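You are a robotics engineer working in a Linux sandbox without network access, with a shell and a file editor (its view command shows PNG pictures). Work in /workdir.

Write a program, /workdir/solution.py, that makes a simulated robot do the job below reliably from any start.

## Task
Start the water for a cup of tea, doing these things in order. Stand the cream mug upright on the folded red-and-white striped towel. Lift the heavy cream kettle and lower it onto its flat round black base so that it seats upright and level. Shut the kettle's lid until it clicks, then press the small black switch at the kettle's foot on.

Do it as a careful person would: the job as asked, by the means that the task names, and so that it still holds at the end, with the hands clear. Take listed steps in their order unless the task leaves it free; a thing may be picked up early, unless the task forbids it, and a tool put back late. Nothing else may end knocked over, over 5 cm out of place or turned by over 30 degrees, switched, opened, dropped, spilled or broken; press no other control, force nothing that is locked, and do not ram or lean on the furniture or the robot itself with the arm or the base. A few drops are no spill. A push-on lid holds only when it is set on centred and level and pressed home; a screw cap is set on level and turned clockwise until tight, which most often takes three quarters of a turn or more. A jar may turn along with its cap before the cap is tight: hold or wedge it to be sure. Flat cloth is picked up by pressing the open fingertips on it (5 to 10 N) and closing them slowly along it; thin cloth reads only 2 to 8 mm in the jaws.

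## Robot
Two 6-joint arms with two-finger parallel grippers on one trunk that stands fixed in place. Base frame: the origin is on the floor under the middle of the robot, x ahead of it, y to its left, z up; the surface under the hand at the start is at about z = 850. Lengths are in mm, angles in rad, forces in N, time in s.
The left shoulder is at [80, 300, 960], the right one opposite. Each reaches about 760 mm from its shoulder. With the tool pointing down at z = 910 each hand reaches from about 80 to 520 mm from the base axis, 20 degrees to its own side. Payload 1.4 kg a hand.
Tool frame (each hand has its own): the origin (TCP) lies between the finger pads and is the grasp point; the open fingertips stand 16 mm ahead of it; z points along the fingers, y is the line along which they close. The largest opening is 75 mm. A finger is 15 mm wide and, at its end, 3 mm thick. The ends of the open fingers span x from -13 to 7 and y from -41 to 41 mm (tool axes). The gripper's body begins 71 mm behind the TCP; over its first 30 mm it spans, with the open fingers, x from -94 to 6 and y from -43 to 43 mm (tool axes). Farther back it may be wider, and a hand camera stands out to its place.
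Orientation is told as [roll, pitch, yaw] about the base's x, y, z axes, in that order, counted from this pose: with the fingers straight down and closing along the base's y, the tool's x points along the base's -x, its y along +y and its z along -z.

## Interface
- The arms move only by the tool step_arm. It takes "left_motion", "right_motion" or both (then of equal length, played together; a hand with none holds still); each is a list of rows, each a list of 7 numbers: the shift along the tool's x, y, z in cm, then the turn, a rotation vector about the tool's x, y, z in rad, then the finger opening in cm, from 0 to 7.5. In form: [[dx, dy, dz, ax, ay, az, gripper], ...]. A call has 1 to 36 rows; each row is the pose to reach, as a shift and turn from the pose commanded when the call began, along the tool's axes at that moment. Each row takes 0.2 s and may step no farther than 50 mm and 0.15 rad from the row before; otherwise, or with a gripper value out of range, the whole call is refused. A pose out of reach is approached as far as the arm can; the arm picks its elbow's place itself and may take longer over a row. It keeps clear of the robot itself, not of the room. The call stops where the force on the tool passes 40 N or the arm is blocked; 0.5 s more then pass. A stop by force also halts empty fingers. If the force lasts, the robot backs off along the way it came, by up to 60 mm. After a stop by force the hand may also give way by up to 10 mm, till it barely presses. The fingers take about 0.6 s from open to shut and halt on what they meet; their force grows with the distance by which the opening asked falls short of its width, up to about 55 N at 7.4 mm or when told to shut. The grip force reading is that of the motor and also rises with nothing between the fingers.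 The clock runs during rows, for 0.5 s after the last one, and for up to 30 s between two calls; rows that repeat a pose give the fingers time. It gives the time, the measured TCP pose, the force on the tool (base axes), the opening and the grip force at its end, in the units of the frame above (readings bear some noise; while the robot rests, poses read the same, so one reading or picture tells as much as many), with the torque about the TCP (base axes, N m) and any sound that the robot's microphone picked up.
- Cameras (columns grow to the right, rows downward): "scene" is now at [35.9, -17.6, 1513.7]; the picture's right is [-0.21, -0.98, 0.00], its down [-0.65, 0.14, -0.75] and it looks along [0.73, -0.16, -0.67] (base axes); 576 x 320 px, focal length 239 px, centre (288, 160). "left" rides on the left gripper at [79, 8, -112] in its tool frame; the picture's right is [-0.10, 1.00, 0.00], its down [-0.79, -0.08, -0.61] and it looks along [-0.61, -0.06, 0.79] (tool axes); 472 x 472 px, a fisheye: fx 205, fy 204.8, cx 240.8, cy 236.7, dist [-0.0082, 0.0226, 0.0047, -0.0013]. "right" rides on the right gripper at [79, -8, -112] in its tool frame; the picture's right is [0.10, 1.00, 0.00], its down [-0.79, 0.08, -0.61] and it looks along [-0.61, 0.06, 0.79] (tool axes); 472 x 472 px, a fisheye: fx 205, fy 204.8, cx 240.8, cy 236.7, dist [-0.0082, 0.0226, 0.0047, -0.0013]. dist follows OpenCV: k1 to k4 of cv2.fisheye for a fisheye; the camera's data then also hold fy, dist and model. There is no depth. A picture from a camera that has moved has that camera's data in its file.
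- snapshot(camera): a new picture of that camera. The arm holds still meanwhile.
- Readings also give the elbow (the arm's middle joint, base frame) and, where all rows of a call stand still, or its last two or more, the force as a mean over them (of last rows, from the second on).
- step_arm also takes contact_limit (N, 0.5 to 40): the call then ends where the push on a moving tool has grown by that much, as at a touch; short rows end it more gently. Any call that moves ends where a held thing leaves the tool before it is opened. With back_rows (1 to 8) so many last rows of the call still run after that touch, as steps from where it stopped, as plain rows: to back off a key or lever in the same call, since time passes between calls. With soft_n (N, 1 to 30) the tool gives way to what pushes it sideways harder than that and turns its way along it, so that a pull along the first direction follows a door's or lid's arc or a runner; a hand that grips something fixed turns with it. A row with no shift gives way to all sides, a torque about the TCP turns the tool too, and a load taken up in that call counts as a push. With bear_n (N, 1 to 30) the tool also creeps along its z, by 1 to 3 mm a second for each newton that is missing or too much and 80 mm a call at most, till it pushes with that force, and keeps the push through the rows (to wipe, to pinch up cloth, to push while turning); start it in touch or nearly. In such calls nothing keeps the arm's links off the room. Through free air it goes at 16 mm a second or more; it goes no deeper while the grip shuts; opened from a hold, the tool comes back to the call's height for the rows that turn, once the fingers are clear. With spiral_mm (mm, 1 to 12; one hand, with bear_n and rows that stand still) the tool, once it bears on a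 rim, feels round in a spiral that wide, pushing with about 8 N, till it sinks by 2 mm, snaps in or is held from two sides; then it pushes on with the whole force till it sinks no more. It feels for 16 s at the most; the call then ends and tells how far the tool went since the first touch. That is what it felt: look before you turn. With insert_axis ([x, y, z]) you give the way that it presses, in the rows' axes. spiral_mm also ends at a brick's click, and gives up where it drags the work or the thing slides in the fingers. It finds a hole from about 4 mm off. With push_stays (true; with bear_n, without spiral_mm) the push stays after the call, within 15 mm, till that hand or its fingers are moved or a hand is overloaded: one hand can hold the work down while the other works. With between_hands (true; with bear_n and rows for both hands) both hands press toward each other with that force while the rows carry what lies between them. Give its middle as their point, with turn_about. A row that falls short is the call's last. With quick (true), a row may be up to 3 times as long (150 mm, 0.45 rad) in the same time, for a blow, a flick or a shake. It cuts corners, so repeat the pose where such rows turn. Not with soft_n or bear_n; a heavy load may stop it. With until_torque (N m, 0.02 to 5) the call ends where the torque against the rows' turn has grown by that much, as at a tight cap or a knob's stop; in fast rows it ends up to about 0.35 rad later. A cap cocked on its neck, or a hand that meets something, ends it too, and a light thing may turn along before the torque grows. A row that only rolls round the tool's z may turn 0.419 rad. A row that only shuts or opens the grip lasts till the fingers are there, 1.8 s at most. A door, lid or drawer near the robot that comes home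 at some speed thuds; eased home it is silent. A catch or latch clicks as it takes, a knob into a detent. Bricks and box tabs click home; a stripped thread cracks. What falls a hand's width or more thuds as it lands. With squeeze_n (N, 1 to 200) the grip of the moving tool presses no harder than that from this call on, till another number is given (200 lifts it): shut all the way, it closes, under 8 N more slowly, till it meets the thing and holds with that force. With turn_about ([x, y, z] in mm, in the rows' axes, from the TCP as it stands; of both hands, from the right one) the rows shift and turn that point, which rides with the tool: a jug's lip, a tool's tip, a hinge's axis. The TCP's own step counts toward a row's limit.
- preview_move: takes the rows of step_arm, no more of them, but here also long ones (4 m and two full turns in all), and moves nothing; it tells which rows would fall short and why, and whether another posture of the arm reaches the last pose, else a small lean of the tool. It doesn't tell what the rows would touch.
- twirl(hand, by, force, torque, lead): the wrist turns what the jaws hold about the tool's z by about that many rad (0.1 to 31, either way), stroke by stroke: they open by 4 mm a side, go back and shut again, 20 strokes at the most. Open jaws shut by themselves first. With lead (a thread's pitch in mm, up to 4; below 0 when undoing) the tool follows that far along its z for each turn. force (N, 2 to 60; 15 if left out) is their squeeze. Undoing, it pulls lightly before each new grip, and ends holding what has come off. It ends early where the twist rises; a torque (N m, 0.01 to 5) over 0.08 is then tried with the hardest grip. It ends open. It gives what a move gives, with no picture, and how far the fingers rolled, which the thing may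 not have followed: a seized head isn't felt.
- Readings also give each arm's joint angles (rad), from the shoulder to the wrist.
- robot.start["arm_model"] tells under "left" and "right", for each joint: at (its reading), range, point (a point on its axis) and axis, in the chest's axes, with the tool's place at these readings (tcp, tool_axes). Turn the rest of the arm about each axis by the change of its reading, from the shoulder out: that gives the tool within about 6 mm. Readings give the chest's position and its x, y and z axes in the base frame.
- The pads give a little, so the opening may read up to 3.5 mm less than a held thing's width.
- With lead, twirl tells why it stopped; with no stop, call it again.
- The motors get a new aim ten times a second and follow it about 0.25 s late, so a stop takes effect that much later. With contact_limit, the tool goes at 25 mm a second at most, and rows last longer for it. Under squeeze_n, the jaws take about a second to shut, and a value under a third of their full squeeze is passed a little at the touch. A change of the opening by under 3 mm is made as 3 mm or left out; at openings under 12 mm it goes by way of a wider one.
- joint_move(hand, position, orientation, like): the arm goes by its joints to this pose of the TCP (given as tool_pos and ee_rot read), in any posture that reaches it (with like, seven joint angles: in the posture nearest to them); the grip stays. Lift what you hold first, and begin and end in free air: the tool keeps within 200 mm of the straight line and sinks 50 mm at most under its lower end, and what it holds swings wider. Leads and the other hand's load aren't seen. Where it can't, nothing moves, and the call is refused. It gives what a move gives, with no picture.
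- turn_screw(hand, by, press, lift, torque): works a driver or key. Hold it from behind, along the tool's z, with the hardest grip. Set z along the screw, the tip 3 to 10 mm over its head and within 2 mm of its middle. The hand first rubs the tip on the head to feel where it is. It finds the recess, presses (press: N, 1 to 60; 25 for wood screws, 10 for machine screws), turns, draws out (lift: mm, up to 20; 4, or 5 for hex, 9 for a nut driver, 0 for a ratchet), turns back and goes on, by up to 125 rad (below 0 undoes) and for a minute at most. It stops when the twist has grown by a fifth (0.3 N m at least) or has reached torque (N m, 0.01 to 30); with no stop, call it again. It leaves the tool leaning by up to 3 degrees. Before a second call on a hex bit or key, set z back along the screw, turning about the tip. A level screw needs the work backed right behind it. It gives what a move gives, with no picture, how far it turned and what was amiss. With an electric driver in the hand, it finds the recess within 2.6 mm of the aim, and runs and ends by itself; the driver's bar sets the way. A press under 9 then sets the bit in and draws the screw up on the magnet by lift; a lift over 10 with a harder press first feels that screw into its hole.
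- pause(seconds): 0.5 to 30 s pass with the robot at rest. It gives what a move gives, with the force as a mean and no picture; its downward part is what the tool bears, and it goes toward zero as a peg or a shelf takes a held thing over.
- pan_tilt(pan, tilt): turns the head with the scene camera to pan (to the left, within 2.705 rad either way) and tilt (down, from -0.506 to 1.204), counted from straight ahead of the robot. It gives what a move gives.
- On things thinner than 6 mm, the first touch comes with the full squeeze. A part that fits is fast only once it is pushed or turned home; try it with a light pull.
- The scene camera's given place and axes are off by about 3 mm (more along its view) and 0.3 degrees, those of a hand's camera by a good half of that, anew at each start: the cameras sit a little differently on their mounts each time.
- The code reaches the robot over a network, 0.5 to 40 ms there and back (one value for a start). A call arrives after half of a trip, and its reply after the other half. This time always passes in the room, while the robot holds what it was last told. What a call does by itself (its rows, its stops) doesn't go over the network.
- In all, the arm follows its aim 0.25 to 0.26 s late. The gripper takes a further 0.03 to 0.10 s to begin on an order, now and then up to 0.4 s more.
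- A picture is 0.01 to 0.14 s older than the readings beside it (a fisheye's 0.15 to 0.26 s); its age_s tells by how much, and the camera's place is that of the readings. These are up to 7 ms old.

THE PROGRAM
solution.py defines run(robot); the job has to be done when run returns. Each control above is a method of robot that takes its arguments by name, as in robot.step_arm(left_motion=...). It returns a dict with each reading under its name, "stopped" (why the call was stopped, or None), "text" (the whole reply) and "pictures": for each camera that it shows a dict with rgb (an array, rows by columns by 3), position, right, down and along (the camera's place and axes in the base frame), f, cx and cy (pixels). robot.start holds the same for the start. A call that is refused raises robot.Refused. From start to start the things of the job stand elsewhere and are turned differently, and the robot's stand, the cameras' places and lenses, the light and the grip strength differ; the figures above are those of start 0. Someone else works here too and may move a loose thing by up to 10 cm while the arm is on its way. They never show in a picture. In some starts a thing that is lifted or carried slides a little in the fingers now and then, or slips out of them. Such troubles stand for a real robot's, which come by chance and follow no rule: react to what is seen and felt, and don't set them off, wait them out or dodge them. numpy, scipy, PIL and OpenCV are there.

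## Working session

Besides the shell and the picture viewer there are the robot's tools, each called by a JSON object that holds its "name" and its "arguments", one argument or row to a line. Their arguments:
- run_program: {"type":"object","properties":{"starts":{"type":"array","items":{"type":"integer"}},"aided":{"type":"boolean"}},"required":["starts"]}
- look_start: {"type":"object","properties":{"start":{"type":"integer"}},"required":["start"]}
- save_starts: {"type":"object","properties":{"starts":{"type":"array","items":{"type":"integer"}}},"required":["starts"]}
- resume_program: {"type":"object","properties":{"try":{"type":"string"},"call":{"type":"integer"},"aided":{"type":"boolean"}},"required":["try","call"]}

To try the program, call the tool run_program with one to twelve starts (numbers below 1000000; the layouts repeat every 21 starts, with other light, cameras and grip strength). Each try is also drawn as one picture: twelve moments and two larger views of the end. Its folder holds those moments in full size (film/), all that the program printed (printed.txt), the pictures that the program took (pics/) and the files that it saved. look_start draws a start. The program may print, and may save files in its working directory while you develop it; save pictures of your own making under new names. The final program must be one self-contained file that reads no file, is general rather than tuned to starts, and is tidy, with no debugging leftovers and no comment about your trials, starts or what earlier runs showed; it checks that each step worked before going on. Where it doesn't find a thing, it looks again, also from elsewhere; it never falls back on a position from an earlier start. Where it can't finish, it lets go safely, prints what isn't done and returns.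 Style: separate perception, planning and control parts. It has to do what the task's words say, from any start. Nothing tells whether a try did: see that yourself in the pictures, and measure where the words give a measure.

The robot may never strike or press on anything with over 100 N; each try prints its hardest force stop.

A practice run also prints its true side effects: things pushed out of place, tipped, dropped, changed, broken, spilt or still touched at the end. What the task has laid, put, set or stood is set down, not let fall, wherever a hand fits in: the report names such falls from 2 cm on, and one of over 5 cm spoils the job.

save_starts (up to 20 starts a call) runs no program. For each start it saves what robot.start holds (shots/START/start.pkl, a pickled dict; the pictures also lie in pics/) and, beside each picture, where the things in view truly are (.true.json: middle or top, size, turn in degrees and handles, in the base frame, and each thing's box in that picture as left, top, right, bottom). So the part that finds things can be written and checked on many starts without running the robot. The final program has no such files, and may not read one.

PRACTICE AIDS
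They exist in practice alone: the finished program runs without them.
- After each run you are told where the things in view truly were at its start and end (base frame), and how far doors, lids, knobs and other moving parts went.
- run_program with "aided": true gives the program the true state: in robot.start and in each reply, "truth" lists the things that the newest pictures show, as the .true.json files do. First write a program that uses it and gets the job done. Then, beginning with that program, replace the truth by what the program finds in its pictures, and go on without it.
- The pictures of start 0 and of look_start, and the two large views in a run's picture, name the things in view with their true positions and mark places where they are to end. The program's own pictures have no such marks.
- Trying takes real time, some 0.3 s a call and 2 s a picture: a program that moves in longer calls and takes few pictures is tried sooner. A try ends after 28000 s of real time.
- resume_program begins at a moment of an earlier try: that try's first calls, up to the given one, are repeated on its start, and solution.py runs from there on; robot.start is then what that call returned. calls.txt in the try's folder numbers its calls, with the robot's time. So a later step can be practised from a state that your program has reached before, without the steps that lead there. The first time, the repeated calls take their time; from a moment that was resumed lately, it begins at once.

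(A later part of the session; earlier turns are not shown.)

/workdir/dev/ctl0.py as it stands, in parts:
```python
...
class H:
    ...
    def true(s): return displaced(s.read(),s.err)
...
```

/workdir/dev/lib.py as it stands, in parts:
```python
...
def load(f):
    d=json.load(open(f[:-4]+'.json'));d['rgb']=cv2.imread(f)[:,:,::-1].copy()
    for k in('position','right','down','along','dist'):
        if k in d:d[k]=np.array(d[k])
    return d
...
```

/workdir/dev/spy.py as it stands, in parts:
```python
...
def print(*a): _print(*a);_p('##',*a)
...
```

```bash
cd /workdir && cat src/60_job*; cat dev/spy.py; cat dev/tr.py; cat dev/res.py
```

```text
# ======================================================================== the job

class Job:
    TRIES = 8

    def __init__(self, robot):
        self.link = Link(robot)
        self.hands = {side: Hand(self.link, side) for side in ("left", "right")}
        self.planners = {side: Planner(hand.arm) for side, hand in self.hands.items()}
        self.view = View(self.link, self.hands)
        self.held = None
        self.seated = None  # whether a close look showed the kettle in the base's recess; None until there was one
        self.ways_out = {}  # for each hand that is close to a thing: the poses that take it clear

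    def run(self):
        steps = {"the mug stands on the towel": (self.mug_is_placed, self.place_mug),
                 "the kettle sits on its base": (lambda: self.seated and self.kettle_is_centred(), self.seat_kettle),
                 "the lid is shut": (lambda: self.view["kettle"].shape.lid == 0, self.shut_lid),
                 "the switch is on": (lambda: self.view["kettle"].shape.switch > 0, self.switch_on)}
        undone, tries = list(steps), dict.fromkeys(steps, 0)
        for side, hand in self.hands.items():
            position = hand.pose[:3, 3]
            self.ways_out[side] = [aimed(position + 130 * Z, self.planners[side].heading_to(position), 20 * DEG)]
        while undone:
            try:
                self.stand_back()
                self.look_round()
                undone = [aim for aim, (is_done, _) in steps.items() if not is_done()]
                if undone and tries[undone[0]] < self.TRIES:
                    steps[undone[0]][1]()
            except Trouble as trouble:
                print(f"Trouble before {undone[0]}: {trouble}.")
            if undone:
                tries[undone[0]] += 1
                if tries[undone[0]] > self.TRIES:
                    print("Not done:", "; ".join(undone) + ".")
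                    return
        print("Done:", "; ".join(steps) + ".")

    # ---- getting about

    def other(self, hand):
        return next(h for h in self.hands.values() if h is not hand)

    def obstacles(self, *left_out):
        return [thing.distance for thing in self.view.others(*left_out)]

    def travel(self, hand, pose, opening=None):
        opening = hand.opening if opening is None else opening
        route = self.planners[hand.side].route(hand.aim, pose, opening, [*self.obstacles(), self.other(hand).obstacle()])
        if route is None:
            raise Trouble(f"the {hand.side} hand has no clear way")
        hand.opening = opening
        hand.follow(route)

    def rest(self):
        for side, hand in self.hands.items():
            pose = self.planners[side].rest_pose()
            if gap(hand.aim, pose)[0] > 40:
                self.travel(hand, pose)

    def stand_back(self):
        """Put down what is held, and take both hands clear of the things and out of the head's view."""
        if self.held:
            self.abandon()
        for hand in self.hands.values():
            self.withdraw(hand)
        self.rest()

    def withdraw(self, hand):
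        if hand.force.any():
            hand.follow([hand.aim], force=np.zeros(3))
        way = self.ways_out.get(hand.side, [])
        while way:
            hand.follow([way.pop(0)], 6.0 if way else 15.0)
        if hand.was_stopped or hand.fell_short:
            hand.regain_command()

    def look_round(self):
        """Find all four things; look from elsewhere for those that are missing."""
        view = self.view
        for pan, tilt in ((0, 0.75), (0.35, 0.65), (-0.35, 0.85)):
            if np.abs(np.subtract(self.link.readings["head pan, tilt"], (pan, tilt))).max() > 0.02:
                self.link.call("pan_tilt", pan=pan, tilt=tilt)
            view.survey()
            if not view.missing():
                return
        for hand in self.hands.values():
            self.travel(hand, self.planners[hand.side].watch_pose([np.array([650.0, 0, COUNTER_Z])]), 75.0)
            view.search(view.align(hand) or view.hand_picture(hand, spread_of(0, 0, 0, 0)))
            self.rest()
            if not view.missing():
                return
        raise Trouble("no picture shows the " + " or the ".join(view.missing()))

    def approach(self, hand, name, stations, opening):
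        """Go to each station (given in the thing's frame) in turn, and correct there by the hand's camera."""
        thing = self.view[name]
        self.travel(hand, thing.pose @ stations[0], opening)
        for k, station in enumerate(stations):
            if k:
                self.ways_out[hand.side] = list(thing.pose @ stations[k - 1::-1])
                hand.settle(thing.pose @ station, 4.0)
            spread = spread_of(4, 4, 1.2, 1.2) if k else spread_of(8, 11, 2.5, 2.5)
            picture = self.view.align(hand, name, spread)
            if not picture:
                raise Trouble(f"the {hand.side} hand's camera doesn't show the {name} where it was")
        return picture

    # ---- moving a thing

    def plan(self, name, goals, goal_costs):
        thing, view = self.view[name], self.view
        stopovers = stopovers_for(thing, view.others(name))
        bare = are_bare(view.overview, stopovers[:, :3, 3], thing.shape.RADIUS + 20, view.outlined())
        move = plan_move(self.planners, thing, goals, goal_costs, stopovers[bare], view.others(name))
        if move is None:
            raise Trouble(f"no hand can take the {name} to the {SUPPORTS[name]}")
        return move

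    def take_hold(self, name, move):
        thing, hand, stations = self.view[name], self.hands[move.side], move.grip.stations
        self.approach(hand, name, stations[:2], move.grip.opening)
        hand.settle(thing.pose @ stations[1], 4.0)
        self.ways_out[hand.side] = list(thing.pose @ stations[1::-1])
        hand.settle(thing.pose @ stations[2], 3.5, 6.0)
        if not self.view.align(hand, name, spread_of(2.5, 2.5, 0.6, 0.8)):
            raise Trouble(f"the {name} is not between the fingers")
        if gap(hand.pose, thing.pose @ stations[2])[0] > 6:
            hand.settle(thing.pose @ stations[2], 3.5, 6.0)
        hand.set_opening(0.0)
        self.held = Held(hand, thing, move.grip)
        self.check_hold()
        self.held.first_hold = self.held.in_hand

    def lift(self):
        held = self.held
        hand, weight = held.hand, held.thing.shape.WEIGHT
        hand.point, held.lifted = to_world(held.in_hand, held.thing.shape.MASS_CENTRE), True
        hand.follow([hand.pose], force=0.8 * weight * Z)
        raised = shifted(levelled(held.thing.pose), (16 + 0.8 * weight) * Z)
        hand.follow([raised @ inverse(held.in_hand)], 3.0, weight * Z)
        hand.learn()
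        self.bring(raised, 5.0)

    def slide(self, goal):
        """Drag the thing along the counter. The soft arm trails its aim, so after each leg it is sent on by as much."""
        held = self.held
        hand = held.hand
        hand.point = np.zeros(3)
        hand.follow([hand.pose], force=0.25 * held.thing.shape.WEIGHT * Z)
        for leg in np.split(self.path_to(goal)[1:] @ inverse(held.in_hand), 3):
            hand.follow(leg, 7.0)
            hand.follow([displaced(hand.aim, difference(hand.pose, hand.aim) * (1, 1, 0, 0, 0, 1))], 4.0)
            self.check_hold()
        hand.follow([hand.pose], 4.0, np.zeros(3))

    def check_hold(self):
        """Check that the thing is still in the fingers, and see how it sits there."""
        held = self.held
        held.thing.pose = held.hand.pose @ held.in_hand
        self.view.find_in_hand(held.hand, held.thing)
        held.in_hand = inverse(held.hand.pose) @ held.thing.pose
        if not held.grip.widths[0] <= held.hand.width <= held.grip.widths[1]:
            raise Trouble(f"the fingers are {held.hand.width} mm apart, so they don't hold the {held.thing.name}")

    def bring(self, pose, tolerance):
        held = self.held
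        held.hand.settle(pose @ inverse(held.in_hand), tolerance, 5.0)
        held.thing.pose = held.hand.pose @ held.in_hand

    def path_to(self, goal):
        held = self.held
        path = self.planners[held.hand.side].carry(held.thing, goal, held.in_hand, self.view.others(held.thing.name), held.lifted)
        if path is None:
            raise Trouble(f"there is no clear way for the {held.thing.name}")
        return path

    def check_slip(self):
        """Note the last spot at which the held thing could stand free; stop there if it has slid in the fingers."""
        held, thing = self.held, self.held.thing
        if all(clearance_from(thing, thing.position, support) > 0 for support in supports_among(self.view.others())):
            held.home = upright(*thing.position[:2], COUNTER_Z, yaw_of(thing.pose))
        if held.is_over_home() and held.has_slid():
            raise Trouble(f"the {thing.name} has slid in the fingers")

    def carry(self, goal):
        """Take the thing over the goal in slow, short legs, and check the hold after each."""
        held, path = self.held, self.path_to(goal)
        for leg in legs_of(path, 55.0):
            self.check_slip()
            held.hand.follow(leg @ inverse(held.in_hand), 6.0)
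            self.check_hold()
        self.bring(path[-1], 5.0)

    def set_down(self, goal):
        """Lower the thing until it bears, and hand its weight over."""
        held = self.held
        pose = shifted(goal, -4 * Z) @ inverse(held.in_hand)
        held.hand.follow([pose], 2.5)
        held.hand.follow([pose], force=np.zeros(3))
        held.thing.pose, held.lifted = goal, False

    def let_go(self):
        held, self.held = self.held, None
        hand, stations = held.hand, held.grip.stations
        hand.error, hand.bias, hand.friction = held.unloaded
        hand.follow([hand.pose], force=np.zeros(3))
        hand.set_opening(held.grip.opening)
        self.ways_out[hand.side] = list(levelled(hand.pose @ inverse(stations[2])) @ stations[1::-1])
        self.withdraw(hand)

    def abandon(self):
        """Put the held thing down on the last free spot, if it still hangs in the fingers, and let go."""
        held = self.held
        try:
            if held.lifted and held.hand.was_stopped:
                self.planners[held.hand.side].strength -= 0.04
            elif held.lifted:
                self.check_hold()
                if not held.is_over_home():
                    held.hand.follow(self.path_to(held.home) @ inverse(held.in_hand), 6.0)
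                self.set_down(held.home)
        finally:
            self.let_go()

    # ---- the four steps

    def mug_is_placed(self):
        return np.abs(to_local(self.view["towel"].pose, self.view["mug"].position)[:2]).max() < 34

    def place_mug(self):
        view, turns = self.view, np.arange(-90, 91, 15) * DEG
        goals = [upright(*view["towel"].position + Towel.SEAT * Z, yaw_of(view["mug"].pose) + turned) for turned in turns]
        move = self.plan("mug", goals, (turns / 1.5) ** 2)
        goal = move.goal
        self.take_hold("mug", move)
        self.lift()
        for _ in range(3):
            self.check_hold()
            self.carry(goal)
            if goal[2, 3] == COUNTER_Z:
                break
            pictures = [view.head_picture(), view.hand_picture(self.held.hand, spread_of(0, 0, 0, 0))]
            found = find_towel(pictures, view.outlined(), view["towel"])
            if found is None:
                raise Trouble("the towel is not seen under the mug")
            if np.linalg.norm(found.position - view["towel"].position) < 25:
                break
            view.things["towel"], goal = found, upright(*found.position[:2], goal[2, 3], yaw_of(goal))
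        self.check_hold()
        self.bring(shifted(goal, 14 * Z), 4.0)
        self.set_down(goal)
        self.let_go()

    def kettle_is_centred(self):
        kettle, base = self.view["kettle"], self.view["base"]
        return np.linalg.norm(kettle.position - base.position - Base.SEAT * Z) < 2 * Base.PLAY

    def ease_of_working(self, kettle):
        """The cost of shutting the lid and pressing the switch, each with the better hand."""
        return sum(self.best_plan(plan, kettle)[0] for plan in (Planner.lid_push, Planner.switch_press))

    def best_plan(self, plan, kettle):
        plans = [(*found, self.hands[side]) for side, planner in self.planners.items()
                 if (found := plan(planner, kettle, self.obstacles("kettle")))]
        return min(plans, key=lambda found: found[0], default=(np.inf, None, None))

    def watch(self, hand):
        """Set this hand's camera to look at the kettle and the base from the side."""
        spots = [self.view[name].position for name in ("kettle", "base")]
        self.travel(hand, self.planners[hand.side].watch_pose(spots), 75.0)
        if not self.view.align(hand, "kettle"):
            raise Trouble(f"the {hand.side} hand's camera doesn't show the kettle where it was")

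    def track_kettle(self):
        """See where the held kettle truly is, and whether the base is still there."""
        held, view = self.held, self.view
        self.check_hold()
        overview, _ = view.track_kettle(self.other(held.hand))
        held.hand.is_truly_at(held.thing.pose @ inverse(held.in_hand))
        if is_shown(overview, view["base"], view.outlined("base"), 0.55) is False:
            base = find_thing(overview, "base", Base(), view.others("base"))
            if base is None:
                raise Trouble("the base is no longer seen")
            view.things["base"] = base

    def hover(self, wanted, reach, lean):
        """Steer the hanging kettle by the pictures until it is level at the wanted pose, which may change."""
        for attempt in range(8):
            self.track_kettle()
            miss, leeway = difference(self.held.thing.pose, wanted()), 1 + attempt / 5
            if max(np.hypot(*miss[:2]) / reach, abs(miss[2]) / 6, np.hypot(*miss[3:5]) / lean) < leeway:
                return
            if is_in_recess(self.held.thing, self.view["base"]):
                return
            if np.hypot(*miss[:2]) > 30:
                self.carry(wanted())
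            else:
                self.bring(wanted(), 0.7 * min(reach, 6))
        raise Trouble("the kettle doesn't hang where it should")

    def seat_kettle(self):
        view, kettle = self.view, self.view["kettle"]
        if self.seated is None and self.kettle_is_centred():
            for hand in self.hands.values():
                self.watch(hand)
            self.check_seat(self.hands["right"])
            return

        def seat(yaw):
            return upright(*view["base"].position + Base.SEAT * Z, yaw)

        self.seated, kettle.shape.switch = None, 0.0
        goals = [seat(yaw) for yaw in np.arange(-255, -44, 15) * DEG]
        move = self.plan("kettle", goals, [self.ease_of_working(kettle.at(goal)) / 2 for goal in goals])
        hand, yaw = self.hands[move.side], yaw_of(move.goal)
        if not move.lifted:
            self.take_hold("kettle", move)
            self.slide(move.goal)
            self.let_go()
            return
        self.watch(self.other(hand))
        self.take_hold("kettle", move)
        self.lift()
        self.hover(lambda: shifted(levelled(self.held.home), 20 * Z), 12.0, 3 * DEG)
        self.carry(self.planners[hand.side].short_of(seat(yaw), kettle.position))
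        self.hover(lambda: shifted(seat(yaw), 16 * Z), 2.5, 1.3 * DEG)
        self.set_down(seat(yaw))
        self.let_go()
        self.check_seat(hand)

    def check_seat(self, hand):
        self.view.inspect_seat(hand, self.other(hand))
        self.seated = is_in_recess(self.view["kettle"], self.view["base"])
        if not self.seated:
            raise Trouble("the pictures show the kettle on the base's rim")

    def shut_lid(self):
        kettle = self.view["kettle"]
        _, path, hand = self.best_plan(Planner.lid_push, kettle)
        if hand is None:
            raise Trouble("no hand reaches the lid")
        path = inverse(kettle.pose) @ path
        self.approach(hand, "kettle", path[:1], 0.0)
        hand.settle(kettle.pose @ path[1], 4.0)
        self.ways_out[hand.side] = list(kettle.pose @ path[[-1, 0]])
        self.link.heard("click")
        hand.follow(kettle.pose @ path[2:-2], 8.0)
        hand.settle(shifted(kettle.pose @ path[-2], 14 * Z), 3.0)
        if not (self.link.heard("click") or hand.press(kettle.pose @ path[-2], -Z, np.arange(4.5, 33, 2.5))):
            raise Trouble("the lid did not click")
        kettle.shape.lid = 0.0

    def switch_on(self):
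        kettle = self.view["kettle"]
        _, path, hand = self.best_plan(Planner.switch_press, kettle)
        if hand is None:
            raise Trouble("no hand reaches the switch")
        path = inverse(kettle.pose) @ path
        picture = self.approach(hand, "kettle", path[:1], 0.0)
        if not lamp_is_lit(picture, kettle):
            self.approach(hand, "kettle", path[:3], 0.0)
            hand.settle(kettle.pose @ path[2], 2.0)
            self.link.heard("click")
            hand.press(kettle.pose @ path[3], -Z, np.r_[np.arange(2.0, 10), np.arange(10, 27, 2)])
            self.withdraw(hand)
            picture = self.approach(hand, "kettle", path[:1], 0.0)
        if not lamp_is_lit(picture, kettle):
            raise Trouble("the switch's lamp is not lit")
        kettle.shape.switch = Kettle.SWITCH_TRAVEL


class Held:
    """A thing in a hand: how it sits there, where it came from, and how the hand was set before."""

    def __init__(self, hand, thing, grip):
        self.hand, self.thing, self.grip, self.home = hand, thing, grip, thing.pose
        self.lifted = False
        self.in_hand = self.first_hold = inverse(hand.pose) @ thing.pose
        self.unloaded = hand.error, hand.bias, hand.friction

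    def is_over_home(self):
        return np.hypot(*difference(self.home, self.thing.pose)[:2]) < 20

    def has_slid(self):
        """Whether the thing now hangs much lower or much more aslant than when it was taken."""
        moved = difference(inverse(self.first_hold), inverse(self.in_hand))
        return moved[2] > 9 or np.hypot(*moved[3:5]) > 10 * DEG


def run(robot):
    Job(robot).run()


# ---------------- development logging
import sys,time,traceback
np.set_printoptions(suppress=True,precision=1,linewidth=200)
_LOG=open('trace.txt','w');_T={};_SEEN=set();_N=[0]
def _f(step): return f"{step[:3].round(1)}{np.degrees(step[3:]).round(1)}"
def _p(*a): _LOG.write(' '.join(map(str,a))+'\n');_LOG.flush()
_print=print
def print(*a): _print(*a);_p('##',*a)
def _who():
    return '>'.join([f.name for f in traceback.extract_stack()[:-2] if f.name[0] not in '_<' and f.name not in('run','call','send','snapshot','main')][-4:])
def _tr():
    o=[]
    for n in('mug','kettle'):
        t=_T.get(n)
        if t: c=np.array(t['centre'])-polar(19. if n=='mug' else 31.5,t['yaw']*DEG);o.append(f"{n[0]}({c[0]:.0f},{c[1]:.0f},{t['foot_top_z'][0]:.0f} y{t['yaw']:.0f} t{t['tilt']})")
    for n in('kettle base','folded tea towel'):
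        if n in _T:o.append(f"{n.split()[-1][0]}({_T[n]['centre'][0]:.0f},{_T[n]['centre'][1]:.0f})")
    for n in('kettle lid','kettle switch'):
        if n in _T:o.append(f"{_T[n]['now']:.0f}")
    return ' '.join(o)
_call=Link.call;LAG=False
def _spy(self,name,**a):
    r=_call(self,name,**a);_N[0]+=1
    for t in r.get('truth',[]):
        if 'centre' in t:_T[t['name']]=t
    if name=='step_arm':
        side=list(a)[0].split('_')[0];h=_J.hands[side]
        odd=[l for l in r['text'].split('\n') if not l.startswith(('left_','right_','chest','head pan','time_s','left joints','right joints','truth')) and 'stops so far' not in l]
        odd=[l[:60] for l in odd]
        _p(f"{_N[0]} {r['time_s']:.0f}s {side[0]}{len(a[side+'_motion'])} {_who()} p={h.pose[:3,3].round()} off={_f(difference(h.aim,h.pose))} F={h.force[2]:.1f} w={h.width}"+(f" g={r[side+'_gripper_force']}" if _J.held and r[side+'_gripper_force']<30 else ''),*odd,_tr())
        if LAG or r['stopped']:
            row=a[side+'_motion'][-1];c=h.command@make_pose(np.array(row[:3])*10,turn(np.array(row[3:6])))
            _p('      lag',np.round(gap(c,h.read_pose)[0]),round(gap(c,h.read_pose)[1]/DEG),np.degrees(h.arm.joints(c)-h.arm.joints(h.read_pose)),'q',np.degrees(h.arm.joints(h.read_pose)).round(),'F',r[side+'_contact_force'],r[side+'_ft_torque'])
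    return r
Link.call=_spy
def _pose(t): return f"{t.name}({t.position[0]:.0f},{t.position[1]:.0f},{t.position[2]:.0f} y{yaw_of(t.pose)/DEG:.0f} t{lean_of(t.pose)/DEG:.1f})"
def _wrap(cls,name,after):
    old=getattr(cls,name)
    def _w(self,*a,**k):
        r=old(self,*a,**k);after(self,r,*a,**k);return r
    setattr(cls,name,_w)
_PICS=[];_pi=Picture.__init__
def _pinit(self,*a,**k): _pi(self,*a,**k);_PICS.append(self);self.n=_N[0];del _PICS[:-3]
Picture.__init__=_pinit
def _sup(p,T): return ' '.join(f"{t.name[0]}{c.support()*len(c):.0f}/{len(c)}" for t,c in zip(T,contours_of(p,T)) if len(c))
def _draw(pic,things):
    im=(255*(pic.rgb[:,:,::-1]/255)**.7);im[pic.clear==0]*=(1,.75,.75);im=np.ascontiguousarray(im.astype(np.uint8))
    for c in contours_of(pic,things):
        if len(c):
            o,f=c.find_edges(2.5)
            for q,k in zip(c.pixels,f&(abs(o)<=1.3)):
                x,y=np.rint(q).astype(int);im[max(y,0):y+2,max(x,0):x+2]=(0,255,0) if k else (255,0,255)
    cv2.imwrite(f'fit{pic.n:03d}.jpg',im)
    return _sup(pic,things)
_wrap(View,'search',lambda v,r,p:_p(_N[0],'  survey',*map(_pose,v.things.values()),_draw(p,v.outlined()),'|',_tr()))
_wrap(View,'align',lambda v,r,h,*a,**k:_p(_N[0],'  align',h.side,bool(r),'err',_f(h.error),_pose(v[a[0]]) if a else '',_draw(_PICS[-1],v.outlined()),'|',_tr()))
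_wrap(View,'find_in_hand',lambda v,r,h,t:_p(_N[0],'  inhand',_pose(t),'slid',_f(difference(inverse(_J.held.first_hold),inverse(t.pose)@h.pose)),_draw(_PICS[-1],[t]),'|',_tr()))
_tk=View.track_kettle
def _track(v,w):
    try:return _tk(v,w)
    finally:_p(_N[0],'  track',_pose(v['kettle']),_pose(v['base']),_draw(_PICS[-2],v.outlined()),';',_draw(_PICS[-1],v.outlined()),'|',_tr())
View.track_kettle=_track
def _seat(v,r,*a):
    k,b=v['kettle'],v['base'];o=(k.position-b.position)*(1,1,0);t=_T.get('kettle');tt=''
    if t:tt=f"true {(np.array(t['centre'])-polar(31.5,t['yaw']*DEG)-_T['kettle base']['centre'])[:2]} t{t['tilt']} z{t['centre'][2]}"
    _p(_N[0],'  seat',o[:2],f"d={np.linalg.norm(o):.1f} dz={k.position[2]-867:.1f} leanrise={-78*unit(o)@k.pose[:3,2]:.1f} t{lean_of(k.pose)/DEG:.1f}",_draw(_PICS[-1],v.outlined()),tt)
_wrap(View,'inspect_seat',_seat)
_wrap(Job,'plan',lambda j,r,n,*a:_p('  plan',n,r.side,'lift' if r.lifted else 'slide','tilt',round(np.degrees(np.arccos(-r[1].stations[2][2,2]))),'phi',round(bearing(-r[1].stations[2][:3,2])/DEG),'goal',r[2][:3,3].round(),round(yaw_of(r[2])/DEG),'burden',j.planners[r.side].burden(np.array([j.view[n].pose,r.goal])@r.grip.stations[2],j.view[n].shape.WEIGHT*Z,to_local(r.grip.stations[2],j.view[n].shape.MASS_CENTRE)).round(2).tolist()))
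def run(robot):
    global _J
    _J=Job(robot);t=time.process_time()
    try:_J.run()
    finally:_print(f'cpu {time.process_time()-t:.0f}s')
import sys,re,glob
# tr.py RUN_START [from] [to]: compact trace; truth is shown only where it changes
d=sorted(glob.glob(f'runs/*{sys.argv[1]}'))[-1];lo=int(sys.argv[2]) if len(sys.argv)>2 else 0;hi=int(sys.argv[3]) if len(sys.argv)>3 else 9999
last={};n=0
for l in open(d+'/trace.txt'):
    l=l.rstrip();m=re.match(r'\d+',l);n=int(m[0]) if m else n
    def f(m):
        k=m[0][1]
        if last.get(k)==m[0]:return ''
        if lo<=n:last[k]=m[0]
        return m[0]
    l=re.sub(r' [mkbt]\([^)]*\)',f,l)
    m=re.search(r' -?\d+ -?\d+$',l)
    if m and 'plan' not in l:
        v=m[0].replace('-0','0')
        l=l[:m.start()]+('' if last.get('L')==v else ' L'+v)
        if lo<=n:last['L']=v
    l=re.sub(r'\S*>(\w+>\w+)',r'\1',l.replace('>follow',''));l=re.sub(r'(\d)\.(\s|\])',r'\1\2',l);l=re.sub(r'\[ +','[',l);l=re.sub(r' +\]',']',l);l=re.sub(' +',' ',l).replace(' F=0.0','').rstrip(' |')
    if lo<=n<=hi:print(l[:230])
import sys,glob,re
# res.py RUN: one line per start
for d in sorted(glob.glob(f'runs/{sys.argv[1]}_*'),key=lambda d:int(d.split('start')[1])):
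    try:L=open(d+'/trace.txt').read().split('\n')
    except: continue
    print(d[5:],' '.join(re.sub(r'  plan (.)\w* (.)\w* (\w+).*',r'\1\2-\3',l) for l in L if l.startswith('  plan')))
    for i,l in enumerate(L):
        if l.startswith('##'):print('    ',[x.split()[0] for x in L[:i] if x[:1].isdigit()][-1],l[3:].replace('Trouble before ','')[:170] if 'Done:' not in l else 'Done')
```

```bash
cd /workdir && python3 dev/res.py 041; ls runs/041_start45 | head -30; grep -n "stopped\|lag " runs/041_start50/trace.txt | cut -c1-300
```

```text
041_start42 mr-lift kr-lift
     139 Done
041_start43 ml-lift ml-lift kr-slide kl-slide kr-lift
     31 the mug stands on the towel: the mug has slid in the fingers.
     218 Done
041_start44 ml-lift mr-lift ml-lift kr-slide kr-lift
     13 the mug stands on the towel: the left hand's camera doesn't show the mug where it was.
     193 Done
041_start45 ml-lift mr-lift ml-lift kr-slide kr-lift
     10 the mug stands on the towel: the left hand's camera doesn't show the mug where it was.
     196 Done
041_start46 ml-lift kl-lift
     148 Done
041_start47 ml-lift kr-slide kr-lift
     183 Done
041_start48 ml-lift kr-lift
     133 Done
041_start49 mr-lift ml-lift kr-slide kr-lift
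     189 Done
041_start50 ml-lift kr-slide kr-lift
     166 Done
041_start51 mr-lift ml-lift kl-slide kr-lift
     197 Done
041_start52 mr-lift ml-lift kr-slide kr-lift
     196 Done
041_start55 mr-lift ml-lift kr-slide kr-slide kr-lift
     218 Done
calls.txt
film
film.png
fit006.jpg
fit008.jpg
fit010.jpg
fit013.jpg
fit015.jpg
fit018.jpg
fit021.jpg
fit023.jpg
fit027.jpg
fit029.jpg
fit031.jpg
fit033.jpg
fit042.jpg
fit044.jpg
fit046.jpg
fit049.jpg
fit051.jpg
fit055.jpg
fit057.jpg
fit059.jpg
fit061.jpg
fit063.jpg
fit065.jpg
fit067.jpg
fit069.jpg
fit071.jpg
fit075.jpg
154:158 268s r3 switch_on>press>follow p=[ 514. -327.  897.] off=[2.5 0.1 1.5][-0.2 -0.6  0.1] F=-7.0 w=0.0 heard: click stopped in row 3 (right hand): the force on the tool passed  m(492,278,867 y114 t0) k(624,-295,866 y-104 t0) b(621,-294) t(496,279) -0 14
155:      lag 69.0 13 [ 0.1  2.8  2.3  7.7 -0.2  0. ] q [ -4.  13. 121.  -4.   1.   4.] F [0.0, -0.2, 0.4] [-0.03, -0.09, 0.0]
```

```bash
cd /workdir && python3 dev/tr.py 041_start45 | grep -v "inhand\|track " | cut -c1-150 | head -150
```

```text
1 3s l10 stand_back>withdraw p=[394 302 1028] off=[-0.7 -0.2 2.2][-0.2 -0.3 0] w=75.0 m(470,-138,850 y-117 t0) k(708,10,850 y-176 t0) b(682,-352) t(62
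2 5s r10 stand_back>withdraw p=[396 -301 1014] off=[-2.1 -0.1 -0.1][0 0.3 -0.1] w=75.0
3 8s l12 rest>travel p=[271 512 1069] off=[-0.7 0.1 -1.2][0.4 -0.2 0.7] w=75.0
4 11s r12 rest>travel p=[272 -512 1070] off=[0.2 0.1 -0.2][-0.3 -0.1 -0.2] w=75.0
6 survey towel(626,276,850 y52 t0.0) base(692,-345,850 y0 t0.0) kettle(719,21,850 y-176 t0.0) mug(479,-132,850 y-119 t0.0) b62/62 k150/153 m65/67
 plan mug left lift tilt 45 phi -90 goal [626 276 867] -89 burden [0.62, 0.58]
7 24s l29 approach>travel p=[432 -65 1052] off=[2 -0.1 1.2][-0.2 -0.3 0.3] w=36.0
8 align left True err [2.9 -1.2 12.2][1.2 -4.7 0.1] mug(480,-131,850 y-117 t0.0) b58/62 k136/138 m60/68
9 28s l12 approach>settle p=[482 -93 982] off=[-2 0.7 1.1][0 0.2 0] w=36.0 m(473,-195,850 y-115 t0)
10 align left False err [2.9 -1.2 12.2][1.2 -4.7 0.1] mug(480,-131,850 y-117 t0.0) b10/34 k116/133 m2/68
## Trouble before the mug stands on the towel: the left hand's camera doesn't show the mug where it was.
11 30s l8 stand_back>withdraw p=[428 -64 1044] off=[-0.8 1.5 -6.5][0.7 0.7 -0.1] w=36.0
12 37s l29 rest>travel p=[270 511 1069] off=[-1.8 -1.1 -0.8][-0.2 0.2 -0.3] w=36.0
13 survey towel(626,276,850 y52 t0.0) base(692,-345,850 y0 t0.0) kettle(719,21,850 y-176 t0.0) mug(481,-189,850 y-117 t0.0) b62/62 k150/153 m64/67
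 plan mug right lift tilt 35 phi -45 goal [459 -92 850] -117 burden [0.44, 0.47]
14 45s r17 approach>travel p=[398 -180 1049] off=[2.1 0.5 -0.7][0.3 -0 -0.5] w=36.0
15 align right True err [9.5 -2.1 -4.9][-1.4 1.3 0.5] mug(481,-189,850 y-116 t0.0) b61/62 k70/83 m62/67
16 48s r10 approach>settle p=[455 -162 975] off=[0.6 0 -5.2][-0.2 0.5 -0] w=36.0
17 49s r2 approach>settle p=[452 -162 980] off=[-1.6 -0.7 -0.3][-0.2 0.5 -0] w=36.0
18 align right True err [11.8 0.3 -5.5][-1.6 1.5 0.8] mug(481,-190,850 y-117 t0.0) b60/62 k49/61 m53/65
19 50s r2 take_hold>settle p=[455 -162 981] off=[0 -0.1 0.5][-0 -0.1 0.2] w=36.0
20 53s r10 take_hold>settle p=[471 -158 932] off=[-1 -1.8 1.5][-0 -0 -0.1] w=36.0
21 align right True err [13.1 0.7 -4.2][-1.6 1.3 0.7] mug(481,-190,850 y-117 t0.0) b39/52 k31/45 m48/62
22 56s r6 take_hold>set_opening p=[472 -156 933] off=[-1.2 -0.9 1.3][0.3 0.1 -0.3] w=6.3 m(473,-197,850 y-118 t1)
24 57s r4 place_mug>lift p=[472 -156 933] off=[0.1 -0.1 0.9][0.1 -0.1 -0.2] F=2.4 w=6.3 m(472,-197,850 y-118 t1)
25 59s r8 place_mug>lift p=[474 -156 954] off=[0 1.2 2.2][-0.2 -0.3 0.2] F=3.0 w=6.3 m(474,-195,870 y-117 t1)
26 60s r2 bring>settle p=[474 -157 951] off=[0.2 -0.5 -0.2][0.3 -0.1 -0.1] F=2.9 w=6.3 m(474,-197,868 y-118 t0)
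28 63s r10 place_mug>carry p=[460 -107 950] off=[-1.1 0.2 0.2][0.3 -0 0] F=2.9 w=6.3 m(461,-151,867 y-116 t0)
30 66s r10 place_mug>carry p=[447 -58 951] off=[0.1 -0.8 0.6][0.4 -0 -0.2] F=2.9 w=6.3 m(453,-103,867 y-114 t0)
32 67s r2 bring>settle p=[448 -58 952] off=[0.5 -0.3 1.5][0.3 -0.1 0.3] F=2.9 w=6.3 m(453,-103,868 y-114 t0)
34 68s r3 bring>settle p=[448 -57 948] off=[0.6 0.6 2.1][0.4 -0.1 0.1] F=2.9 w=6.3 m(453,-102,864 y-115 t0)
35 71s r9 place_mug>set_down p=[448 -57 933] off=[0.2 0.3 5.6][0.3 -0.1 -0] F=2.9 w=6.3 m(453,-102,850 y-115 t0)
36 72s r4 place_mug>set_down p=[447 -57 933] off=[-0.8 0.1 5.4][0.3 -0.3 0.1] w=6.3 m(452,-102,850 y-115 t0)
37 73s r2 place_mug>let_go p=[446 -58 934] off=[-1.3 -0.4 0.8][-0.2 0.3 0] w=6.3 m(451,-103,850 y-115 t0)
38 75s r6 let_go>set_opening p=[446 -58 935] off=[-0.7 -0.3 1.7][-0 0.2 -0] w=36.3
39 78s r11 let_go>withdraw p=[429 -62 984] off=[0.8 0.5 -0][0.3 0.3 0] w=36.3
40 80s r8 let_go>withdraw p=[370 -84 1055] off=[-0.5 0.6 1.1][0.3 0.1 -0] w=36.3
41 85s r21 rest>travel p=[271 -510 1071] off=[-1.1 1.8 1.2][-0 -0 0.1] w=36.3
42 survey towel(626,276,850 y52 t0.0) base(692,-345,850 y0 t0.0) kettle(719,21,850 y-176 t0.0) mug(459,-96,850 y-117 t0.0) b62/62 k150/153 m65/67
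 plan mug left lift tilt 45 phi -105 goal [626 276 867] -72 burden [0.57, 0.57]
43 92s l26 approach>travel p=[426 -22 1051] off=[-0.5 -2 0.1][-0.2 0.1 -0] w=36.0
44 align left True err [4.4 0.1 10.9][1.7 -4.8 0.3] mug(460,-96,850 y-114 t0.0) b61/62 k127/135 m59/67
45 95s l11 approach>settle p=[472 -62 984] off=[0.3 -1.9 3.2][-0.6 -0.5 -0.3] w=36.0
46 align left True err [5.4 0.1 11.1][1.5 -4.6 0.2] mug(461,-96,850 y-114 t0.0) b35/43 k123/131 m59/65
47 96s l2 take_hold>settle p=[473 -62 981] off=[0.2 -1.3 0][-0 -0.3 -0.1] w=36.0
48 99s l10 take_hold>settle p=[486 -72 930] off=[-1 -0.4 -1.1][-0.1 0.2 0.1] w=36.0
49 align left True err [5.6 -0.7 10.7][1.6 -4.5 0.2] mug(462,-95,850 y-115 t0.0) b0/26 k119/129 m36/56
50 102s l6 take_hold>set_opening p=[486 -73 930] off=[-0.7 -0.7 -1][-0.1 0.1 0.1] w=8.2 m(450,-104,850 y-115 t0)
52 103s l4 place_mug>lift p=[486 -75 930] off=[0.5 -1.8 0.8][-0.8 0.1 -0.3] F=2.4 w=8.2 m(450,-106,850 y-116 t1)
53 105s l8 place_mug>lift p=[484 -74 945] off=[-2 -1 -2.8][0.2 0.4 -0.4] F=3.0 w=8.2 m(449,-103,862 y-116 t1)
54 106s l2 bring>settle p=[487 -73 947] off=[0.8 -0.4 -0.7][-0.1 0.1 0] F=3.2 w=8.2 m(451,-104,864 y-116 t1)
56 109s l12 place_mug>carry p=[475 -11 947] off=[-1.6 0.5 -1.7][0.3 0.3 -0.2] F=3.2 w=8.2 m(441,-43,865 y-110 t1)
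58 112s l10 place_mug>carry p=[484 41 947] off=[-1.6 -0.5 -1.6][0.4 0.1 -0.1] F=3.2 w=8.2 m(454,7,866 y-104 t1)
60 115s l10 place_mug>carry p=[506 88 946] off=[-2.1 1.4 -2.3][0.3 0.7 -0.3] F=3.2 w=8.2 m(479,55,864 y-99 t2)
62 118s l10 place_mug>carry p=[537 130 949] off=[-1.4 0.3 0.7][0.2 0.4 -0.2] F=3.2 w=8.2 m(513,95,867 y-94 t2)
64 121s l11 place_mug>carry p=[571 169 960] off=[-1.9 -1.4 -1.1][0.3 0.4 -0.2] F=3.2 w=8.2 m(550,134,879 y-89 t2)
66 123s l10 place_mug>carry p=[602 212 962] off=[-0.1 -0.4 0.4][-0 0.1 -0] F=3.2 w=8.2 m(585,177,881 y-83 t1)
68 127s l12 place_mug>carry p=[619 259 962] off=[-0.5 -0.2 1.2][-0.1 0.3 0.1] F=3.2 w=8.1 m(608,222,882 y-72 t1)
70 129s l10 place_mug>carry p=[628 309 964] off=[-0.4 -1.4 2.2][0.2 0.2 -0.3] F=3.2 w=8.1 m(619,274,881 y-72 t1)
72 130s l2 bring>settle p=[631 310 963] off=[1.8 0 1.5][0.2 -0.3 -0.1] F=3.2 w=8.1 m(621,275,881 y-72 t1)
76 132s l2 bring>settle p=[629 309 958] off=[-0.5 -0.5 -2.7][-0 0 0.1] F=3.2 w=8.1 m(618,275,876 y-72 t1)
77 134s l9 place_mug>set_down p=[631 309 946] off=[2.2 -0.6 3.8][-0 -0.8 -0.1] F=3.2 w=8.1 m(621,274,866 y-72 t0) t(623,268)
78 136s l5 place_mug>set_down p=[631 310 945] off=[1.6 -0.1 2.9][-0.1 -0.9 -0.1] w=8.1 m(621,275,867 y-72 t0)
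79 137s l2 place_mug>let_go p=[631 310 946] off=[-0 0.1 0.5][0 -0.3 0.1] w=8.1 m(621,275,866 y-72 t0)
80 139s l6 let_go>set_opening p=[629 310 944] off=[-1.2 0.2 -1.4][-0 -0.3 -0] w=36.1 m(621,275,867 y-72 t0)
81 142s l10 let_go>withdraw p=[611 308 994] off=[0.5 0.8 -0.5][0.1 0 -0.1] w=36.1
82 144s l8 let_go>withdraw p=[548 303 1059] off=[-0.9 0.6 -5.5][-0 0.7 -0.2] w=36.1
83 148s l16 rest>travel p=[271 511 1069] off=[-1 -1.7 -1.1][0.2 0.1 -0.3] w=36.1
84 survey towel(626,280,850 y52 t0.0) base(692,-345,850 y0 t0.0) kettle(719,21,850 y-176 t0.0) mug(634,290,867 y-73 t0.0) b62/62 k149/153 m65/68
 plan kettle right slide tilt 76 phi -30 goal [616 -160 850] -96 burden [1.03, 0.81]
85 158s r31 approach>travel p=[461 76 991] off=[-0.6 -0.4 4.9][0.5 0.3 -0.1] w=48.3
86 align right True err [15.3 -3.9 1.1][-2.9 2.6 0.1] kettle(716,22,850 y-177 t0.0) b60/62 k110/127 m27/49
87 161s r11 approach>settle p=[538 42 944] off=[-1.4 -0.2 3.1][0 -0.2 -0.1] w=48.3
88 align right True err [14.9 0.9 -1.3][-2.7 2.3 -0.3] kettle(717,22,850 y-177 t0.0) b62/62 k93/110 m6/35
89 162s r2 take_hold>settle p=[539 40 936] off=[-1.4 -1.5 -5.5][-0.5 0.5 -0.1] w=48.3
90 164s r2 take_hold>settle p=[541 42 942] off=[0.9 0.7 1][-0.1 -0.3 0.3] w=48.3
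91 167s r15 take_hold>settle p=[611 7 949] off=[-0.3 1.5 7.5][0.3 -0.3 -0] w=48.3
92 168s r2 take_hold>settle p=[613 6 945] off=[1.8 1 3.7][0.5 -0.7 0.3] w=48.3
93 169s r2 take_hold>settle p=[612 5 943] off=[0.5 -0.2 1.4][0 -0.2 0.1] w=48.3
94 align right True err [15.3 2.9 -3.1][-2.3 2.4 -0.3] kettle(717,22,850 y-177 t0.0) b61/62 k73/91
95 171s r6 take_hold>set_opening p=[610 5 938] off=[-1.2 -1.9 -1.1][-1.1 0.9 0.1] w=20.6 k(708,11,850 y-176 t0)
97 173s r5 seat_kettle>slide p=[610 5 940] off=[0.3 -0.4 1.7][-0.2 -0 -0] F=3.5 w=20.6
98 179s r27 seat_kettle>slide p=[659 -88 945] off=[-1.3 1.9 6.3][-1 -1 0.5] F=3.5 w=20.6 k(723,-11,850 y-136 t0)
99 180s r2 seat_kettle>slide p=[660 -89 945] off=[-2.1 3 6.2][-1.1 -1 0.8] F=3.5 w=20.6
101 187s r30 seat_kettle>slide p=[520 -220 945] off=[1.2 10 5.9][-1.5 -1.8 2.9] F=3.5 w=20.6 k(576,-133,850 y-131 t0)
102 188s r5 seat_kettle>slide p=[517 -225 945] off=[-0.6 14.2 5.9][-1.4 -1.7 4.6] F=3.5 w=20.6 k(573,-140,850 y-132 t0)
104 195s r28 seat_kettle>slide p=[616 -272 942] off=[1.2 -3.2 3.2][-0.8 -1.4 0.2] F=3.5 w=20.6 k(606,-162,850 y-94 t0)
105 196s r2 seat_kettle>slide p=[616 -269 944] off=[2.4 -3.5 4.7][-0.6 -1.6 0.3] F=3.5 w=20.6
107 198s r5 seat_kettle>slide p=[616 -271 942] off=[0.3 -2.4 -1.4][-0.2 0.2 -0.1] w=20.6
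108 199s r2 seat_kettle>let_go p=[616 -273 941] off=[-0.3 -1.3 -1.1][0 0 -0.2] w=20.6
109 201s r6 let_go>set_opening p=[616 -272 941] off=[-0.2 -0.9 -1.2][0.1 0.2 -0.1] w=48.4
110 204s r15 let_go>withdraw p=[571 -342 935] off=[-0.5 -0.8 -1.4][-0.1 0.5 -0.2] w=48.4
111 206s r8 let_go>withdraw p=[518 -415 978] off=[-0.9 -0.8 -3.9][-0.1 0.7 -0.2] w=48.4
112 212s r27 rest>travel p=[270 -510 1072] off=[-2.4 2.5 2.1][-0.1 -0.3 -0.1] w=48.4
113 survey towel(626,280,850 y52 t0.0) base(691,-346,850 y0 t0.0) kettle(615,-153,850 y-94 t0.0) mug(634,290,867 y-73 t0.0) b46/49 k135/161 m64/68
 plan kettle right lift tilt 70 phi -88 goal [691 -346 867] -105 burden [0.76, 0.89]
114 220s l24 watch>travel p=[358 177 1081] off=[-1.6 0.5 0.6][-0 -0.2 -0] w=75.0
115 align left True err [0.2 6.8 9.1][2.7 -4.8 0.6] kettle(615,-155,850 y-95 t0.0) b21/32 k133/140 m14/38
116 224s r15 approach>travel p=[442 -271 984] off=[-0.7 0.2 5.6][0.1 -0.9 -0.2] w=48.4
117 align right True err [15 6.8 -7.2][-1 1.6 -2] kettle(617,-154,850 y-94 t0.0) b52/54 k126/139 m16/29
118 228s r12 approach>settle p=[535 -276 928] off=[-1 -0 -4.7][0.1 0.6 -0.3] w=48.4
119 229s r2 approach>settle p=[536 -277 934] off=[0.2 -1.3 1][-0.3 -0 -0] w=48.4
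120 align right True err [15.3 8.4 -8.2][-0.7 1.6 -1.5] kettle(617,-154,850 y-94 t0.0) b54/62 k89/103 m3/3
121 230s r2 take_hold>settle p=[536 -278 931] off=[-1.1 -1.3 -1.6][-0.3 0.3 -0.1] w=48.4
122 233s r15 take_hold>settle p=[615 -279 933] off=[-1.6 0.3 0.1][-0.2 0.1 0.1] w=48.4
123 align right True err [15 7.8 -6.7][-0.8 1.8 -1] kettle(619,-154,850 y-95 t0.0) b52/62 k50/63
124 236s r6 take_hold>set_opening p=[616 -281 935] off=[-0.9 -0.9 0.7][-2 0 0.8] w=22.1
126 239s r13 seat_kettle>lift p=[617 -278 941] off=[1.5 2.7 5.9][0.1 -0.9 0.5] F=11.2 w=22.1 k(605,-162,850 y-93 t0)
127 243s r14 seat_kettle>lift p=[618 -279 962] off=[0.5 0.7 -2.4][0.8 -0.2 -0.3] F=14.0 w=22.1 k(607,-164,865 y-94 t2)
128 244s r5 bring>settle p=[617 -280 962] off=[-0.6 0 -2.1][0.2 0 -0] F=13.5 w=22.1 k(606,-165,863 y-94 t3)
132 248s r14 seat_kettle>carry p=[624 -329 976] off=[-0.4 0.6 3][0.2 -0.2 -0.1] F=13.5 w=22.1 k(621,-211,889 y-97 t0)
134 252s r13 seat_kettle>carry p=[636 -377 977] off=[-2.1 -0.3 3.1][0.1 -0.1 -0.2] F=13.5 w=21.8 k(636,-258,884 y-100 t1)
136 255s r13 seat_kettle>carry p=[652 -423 981] off=[-2.2 0.2 3.3][-0.1 -0.2 -0.3] F=13.5 w=21.8 k(656,-302,888 y-101 t0)
138 258s r13 seat_kettle>carry p=[664 -470 982] off=[-1.2 0.2 4.1][0 -0.6 -0.2] F=13.5 w=21.8 k(676,-350,886 y-105 t2)
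140 260s r5 bring>settle p=[664 -470 981] off=[-2.2 -0.3 3.3][0.2 -0.3 -0.4] F=13.5 w=21.8 k(675,-349,886 y-105 t1)
144 263s r6 bring>settle p=[671 -468 978] off=[-2.3 1.4 5.6][0.1 -0.5 0] F=13.5 w=21.8 k(679,-353,887 y-105 t0)
145 264s r5 bring>settle p=[674 -471 973] off=[1 -1.4 1.1][0 0.1 -0.4] F=13.3 w=21.8 k(683,-356,882 y-105 t1)
146 266s r5 bring>settle p=[673 -471 971] off=[0 -1.4 -0.9][-0.1 0.1 -0] F=13.5 w=21.8 k(682,-354,880 y-105 t1)
147 267s r5 bring>settle p=[674 -469 971] off=[0.3 0.3 -1.5][0.4 0.1 -0.2] F=13.6 w=21.8 k(682,-354,879 y-105 t1)
151 271s r12 seat_kettle>set_down p=[673 -470 956] off=[0.3 -0.5 3.7][-0.1 -0.4 -0.2] F=13.6 w=21.8 k(682,-353,865 y-105 t0)
152 274s r15 seat_kettle>set_down p=[671 -471 949] off=[-1.5 -1.7 -4][-1.1 0.7 -0.1] w=21.6 k(682,-352,866 y-105 t0)
153 275s r2 seat_kettle>let_go p=[672 -473 957] off=[0.1 0.2 -0.2][-0.3 0.1 -0.1] w=21.4
154 278s r6 let_go>set_opening p=[671 -473 956] off=[-1 0.1 -1.7][-0.2 0.3 -0.2] w=47.5
155 281s r15 let_go>withdraw p=[594 -464 949] off=[0.1 -0 1][-0.2 -0 -0.1] w=47.5
156 284s r8 let_go>withdraw p=[505 -447 996] off=[-0.5 -0.1 2.3][-0.1 -0.3 0.2] w=47.5
159 seat [0.4 -0.2] d=0.5 dz=-0.5 leanrise=0.5 t0.4 b42/42 k102/121 true [0.2 0.4] t0 z964.0
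160 290s l24 rest>travel p=[273 513 1068] off=[0.7 0.2 -1.7][-0.3 0.2 0.1] w=75.0
161 293s r12 rest>travel p=[269 -510 1071] off=[-2.8 2.6 1.2][-0.2 -0 -0.3] w=47.5
162 survey towel(626,280,850 y52 t0.0) base(691,-345,850 y0 t0.0) kettle(691,-345,867 y-105 t0.0) mug(634,290,867 y-73 t0.0) b37/44 k156/161 m64/68
163 297s r13 approach>travel p=[535 -422 1132] off=[-0.6 -0.5 -1.3][-0.2 0.3 0] w=0.0
164 align right True err [11.9 7.8 -7.2][-0 1.7 -0.5] kettle(692,-344,867 y-104 t0.0) b14/15 k121/136
165 300s r11 shut_lid>settle p=[627 -429 1134] off=[-1.3 -0.6 0.5][0.2 -0.1 -0.2] w=0.0
166 304s r16 shut_lid p=[652 -331 1101] off=[-0.1 -0.4 2.4][-0 -0.3 0.1] w=0.0 L 3 0
167 305s r2 shut_lid>settle p=[654 -325 1095] off=[-0 -0.3 3][-0 -0.5 0.2] w=0.0
168 306s r2 shut_lid>settle p=[654 -325 1093] off=[-0.3 -0 0.3][-0 -0.1 -0.4] w=0.0
169 308s r6 shut_lid>press p=[652 -327 1086] off=[-1.5 -2 7.3][-0.3 -0.8 0.1] F=-4.5 w=0.0 L 2 0
170 309s r4 shut_lid>press p=[652 -325 1083] off=[-1.5 0.3 4.6][0.1 -0.5 -0.2] F=-7.0 w=0.0
171 310s r4 shut_lid>press p=[652 -323 1080] off=[-1.6 2.2 1.2][-0.4 0.4 0.7] F=-9.5 w=0.0 L 1 0
172 312s r4 shut_lid>press p=[653 -325 1077] off=[-0.9 0.2 -1.5][0.3 0.3 -0.3] F=-12.0 w=0.0 heard: click L 0 0
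173 315s r14 shut_lid>press p=[654 -324 1085] off=[-0.2 0.7 -1.4][-0.1 0.1 0.7] w=0.0
174 317s r6 stand_back>withdraw p=[654 -325 1111] off=[-0.2 0.4 -2.7][-0.2 0.2 -0.1] w=0.0
175 320s r12 stand_back>withdraw p=[538 -423 1135] off=[-0.9 0.4 1.4][-0.2 -0.2 0.1] w=0.0
176 323s r13 rest>travel p=[268 -512 1072] off=[-3.7 0.7 2.4][-0.3 -0.1 -0.2] w=0.0
177 survey towel(626,280,850 y52 t0.0) base(691,-345,850 y0 t0.0) kettle(691,-345,867 y-105 t0.0) mug(634,290,867 y-73 t0.0) b37/44 k155/161 m65/68
178 327s r14 approach>travel p=[514 -365 1012] off=[-2.1 0.3 -3.3][0.2 0.7 -0.4] w=0.0
179 align right True err [10.6 7.8 -6.7][-0.7 1.5 -0.5] kettle(691,-344,867 y-104 t0.0) b40/42 k109/126
180 329s r2 approach>travel p=[515 -367 1014] off=[-0.8 -0 -1.8][-0.1 0.5 0.3] w=0.0
181 align right True err [11.2 9.7 -7.4][-0.6 1.4 0] kettle(691,-345,867 y-104 t0.0) b40/42 k109/128
182 332s r11 approach>settle p=[574 -374 938] off=[-1.5 0.2 -2.3][0 0.6 -0.1] w=0.0
183 align right True err [12.2 8.7 -7.6][-0.5 1.1 -0.2] kettle(691,-345,867 y-104 t0.0) b41/42 k79/90
```

View /workdir/runs/041_start45/film.png

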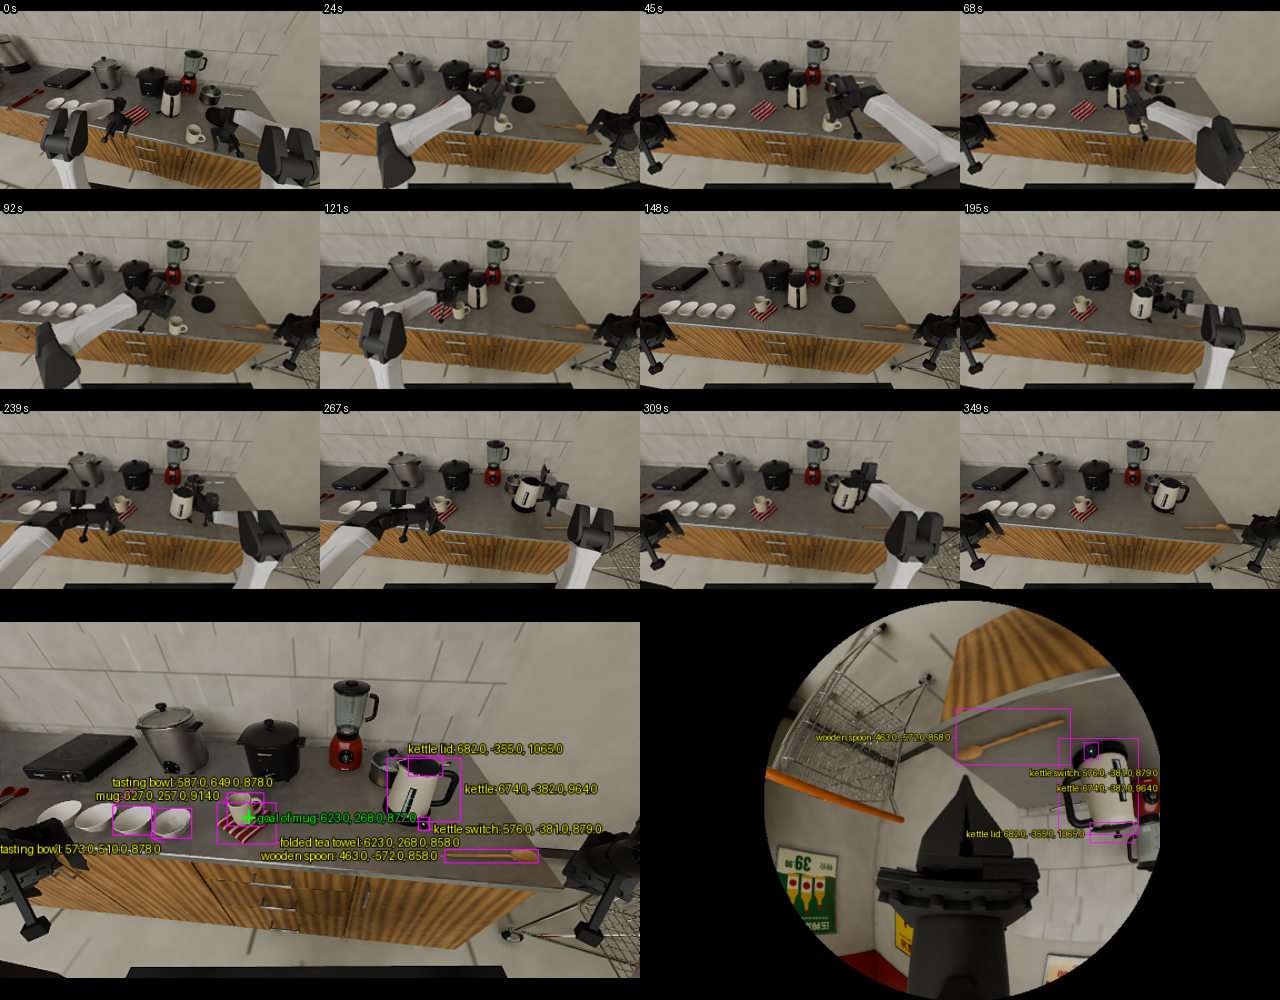

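```bash
cd /workdir && python3 - <<'E'
import json,glob
for d in sorted(glob.glob('shots/*'),key=lambda s:int(s.split('/')[-1]) if s.split('/')[-1].isdigit() else 0):
    fs=glob.glob(d+'/**/*scene*.true.json',recursive=True)
    if not fs: continue
    T=json.load(open(fs[0]))
    T=T if isinstance(T,list) else T.get('things',T)
    print(d,'; '.join(f"{t['name']} {[round(v) for v in t['centre']]} {[round(v) for v in t['size']]} y{t.get('yaw')}" for t in T if 'centre' in t and not any(k in t['name'] for k in('kettle','mug','towel'))))
E
```

```text
Traceback (most recent call last):
  File "<stdin>", line 7, in <module>
  File "<stdin>", line 7, in <genexpr>
KeyError: 'size'
```

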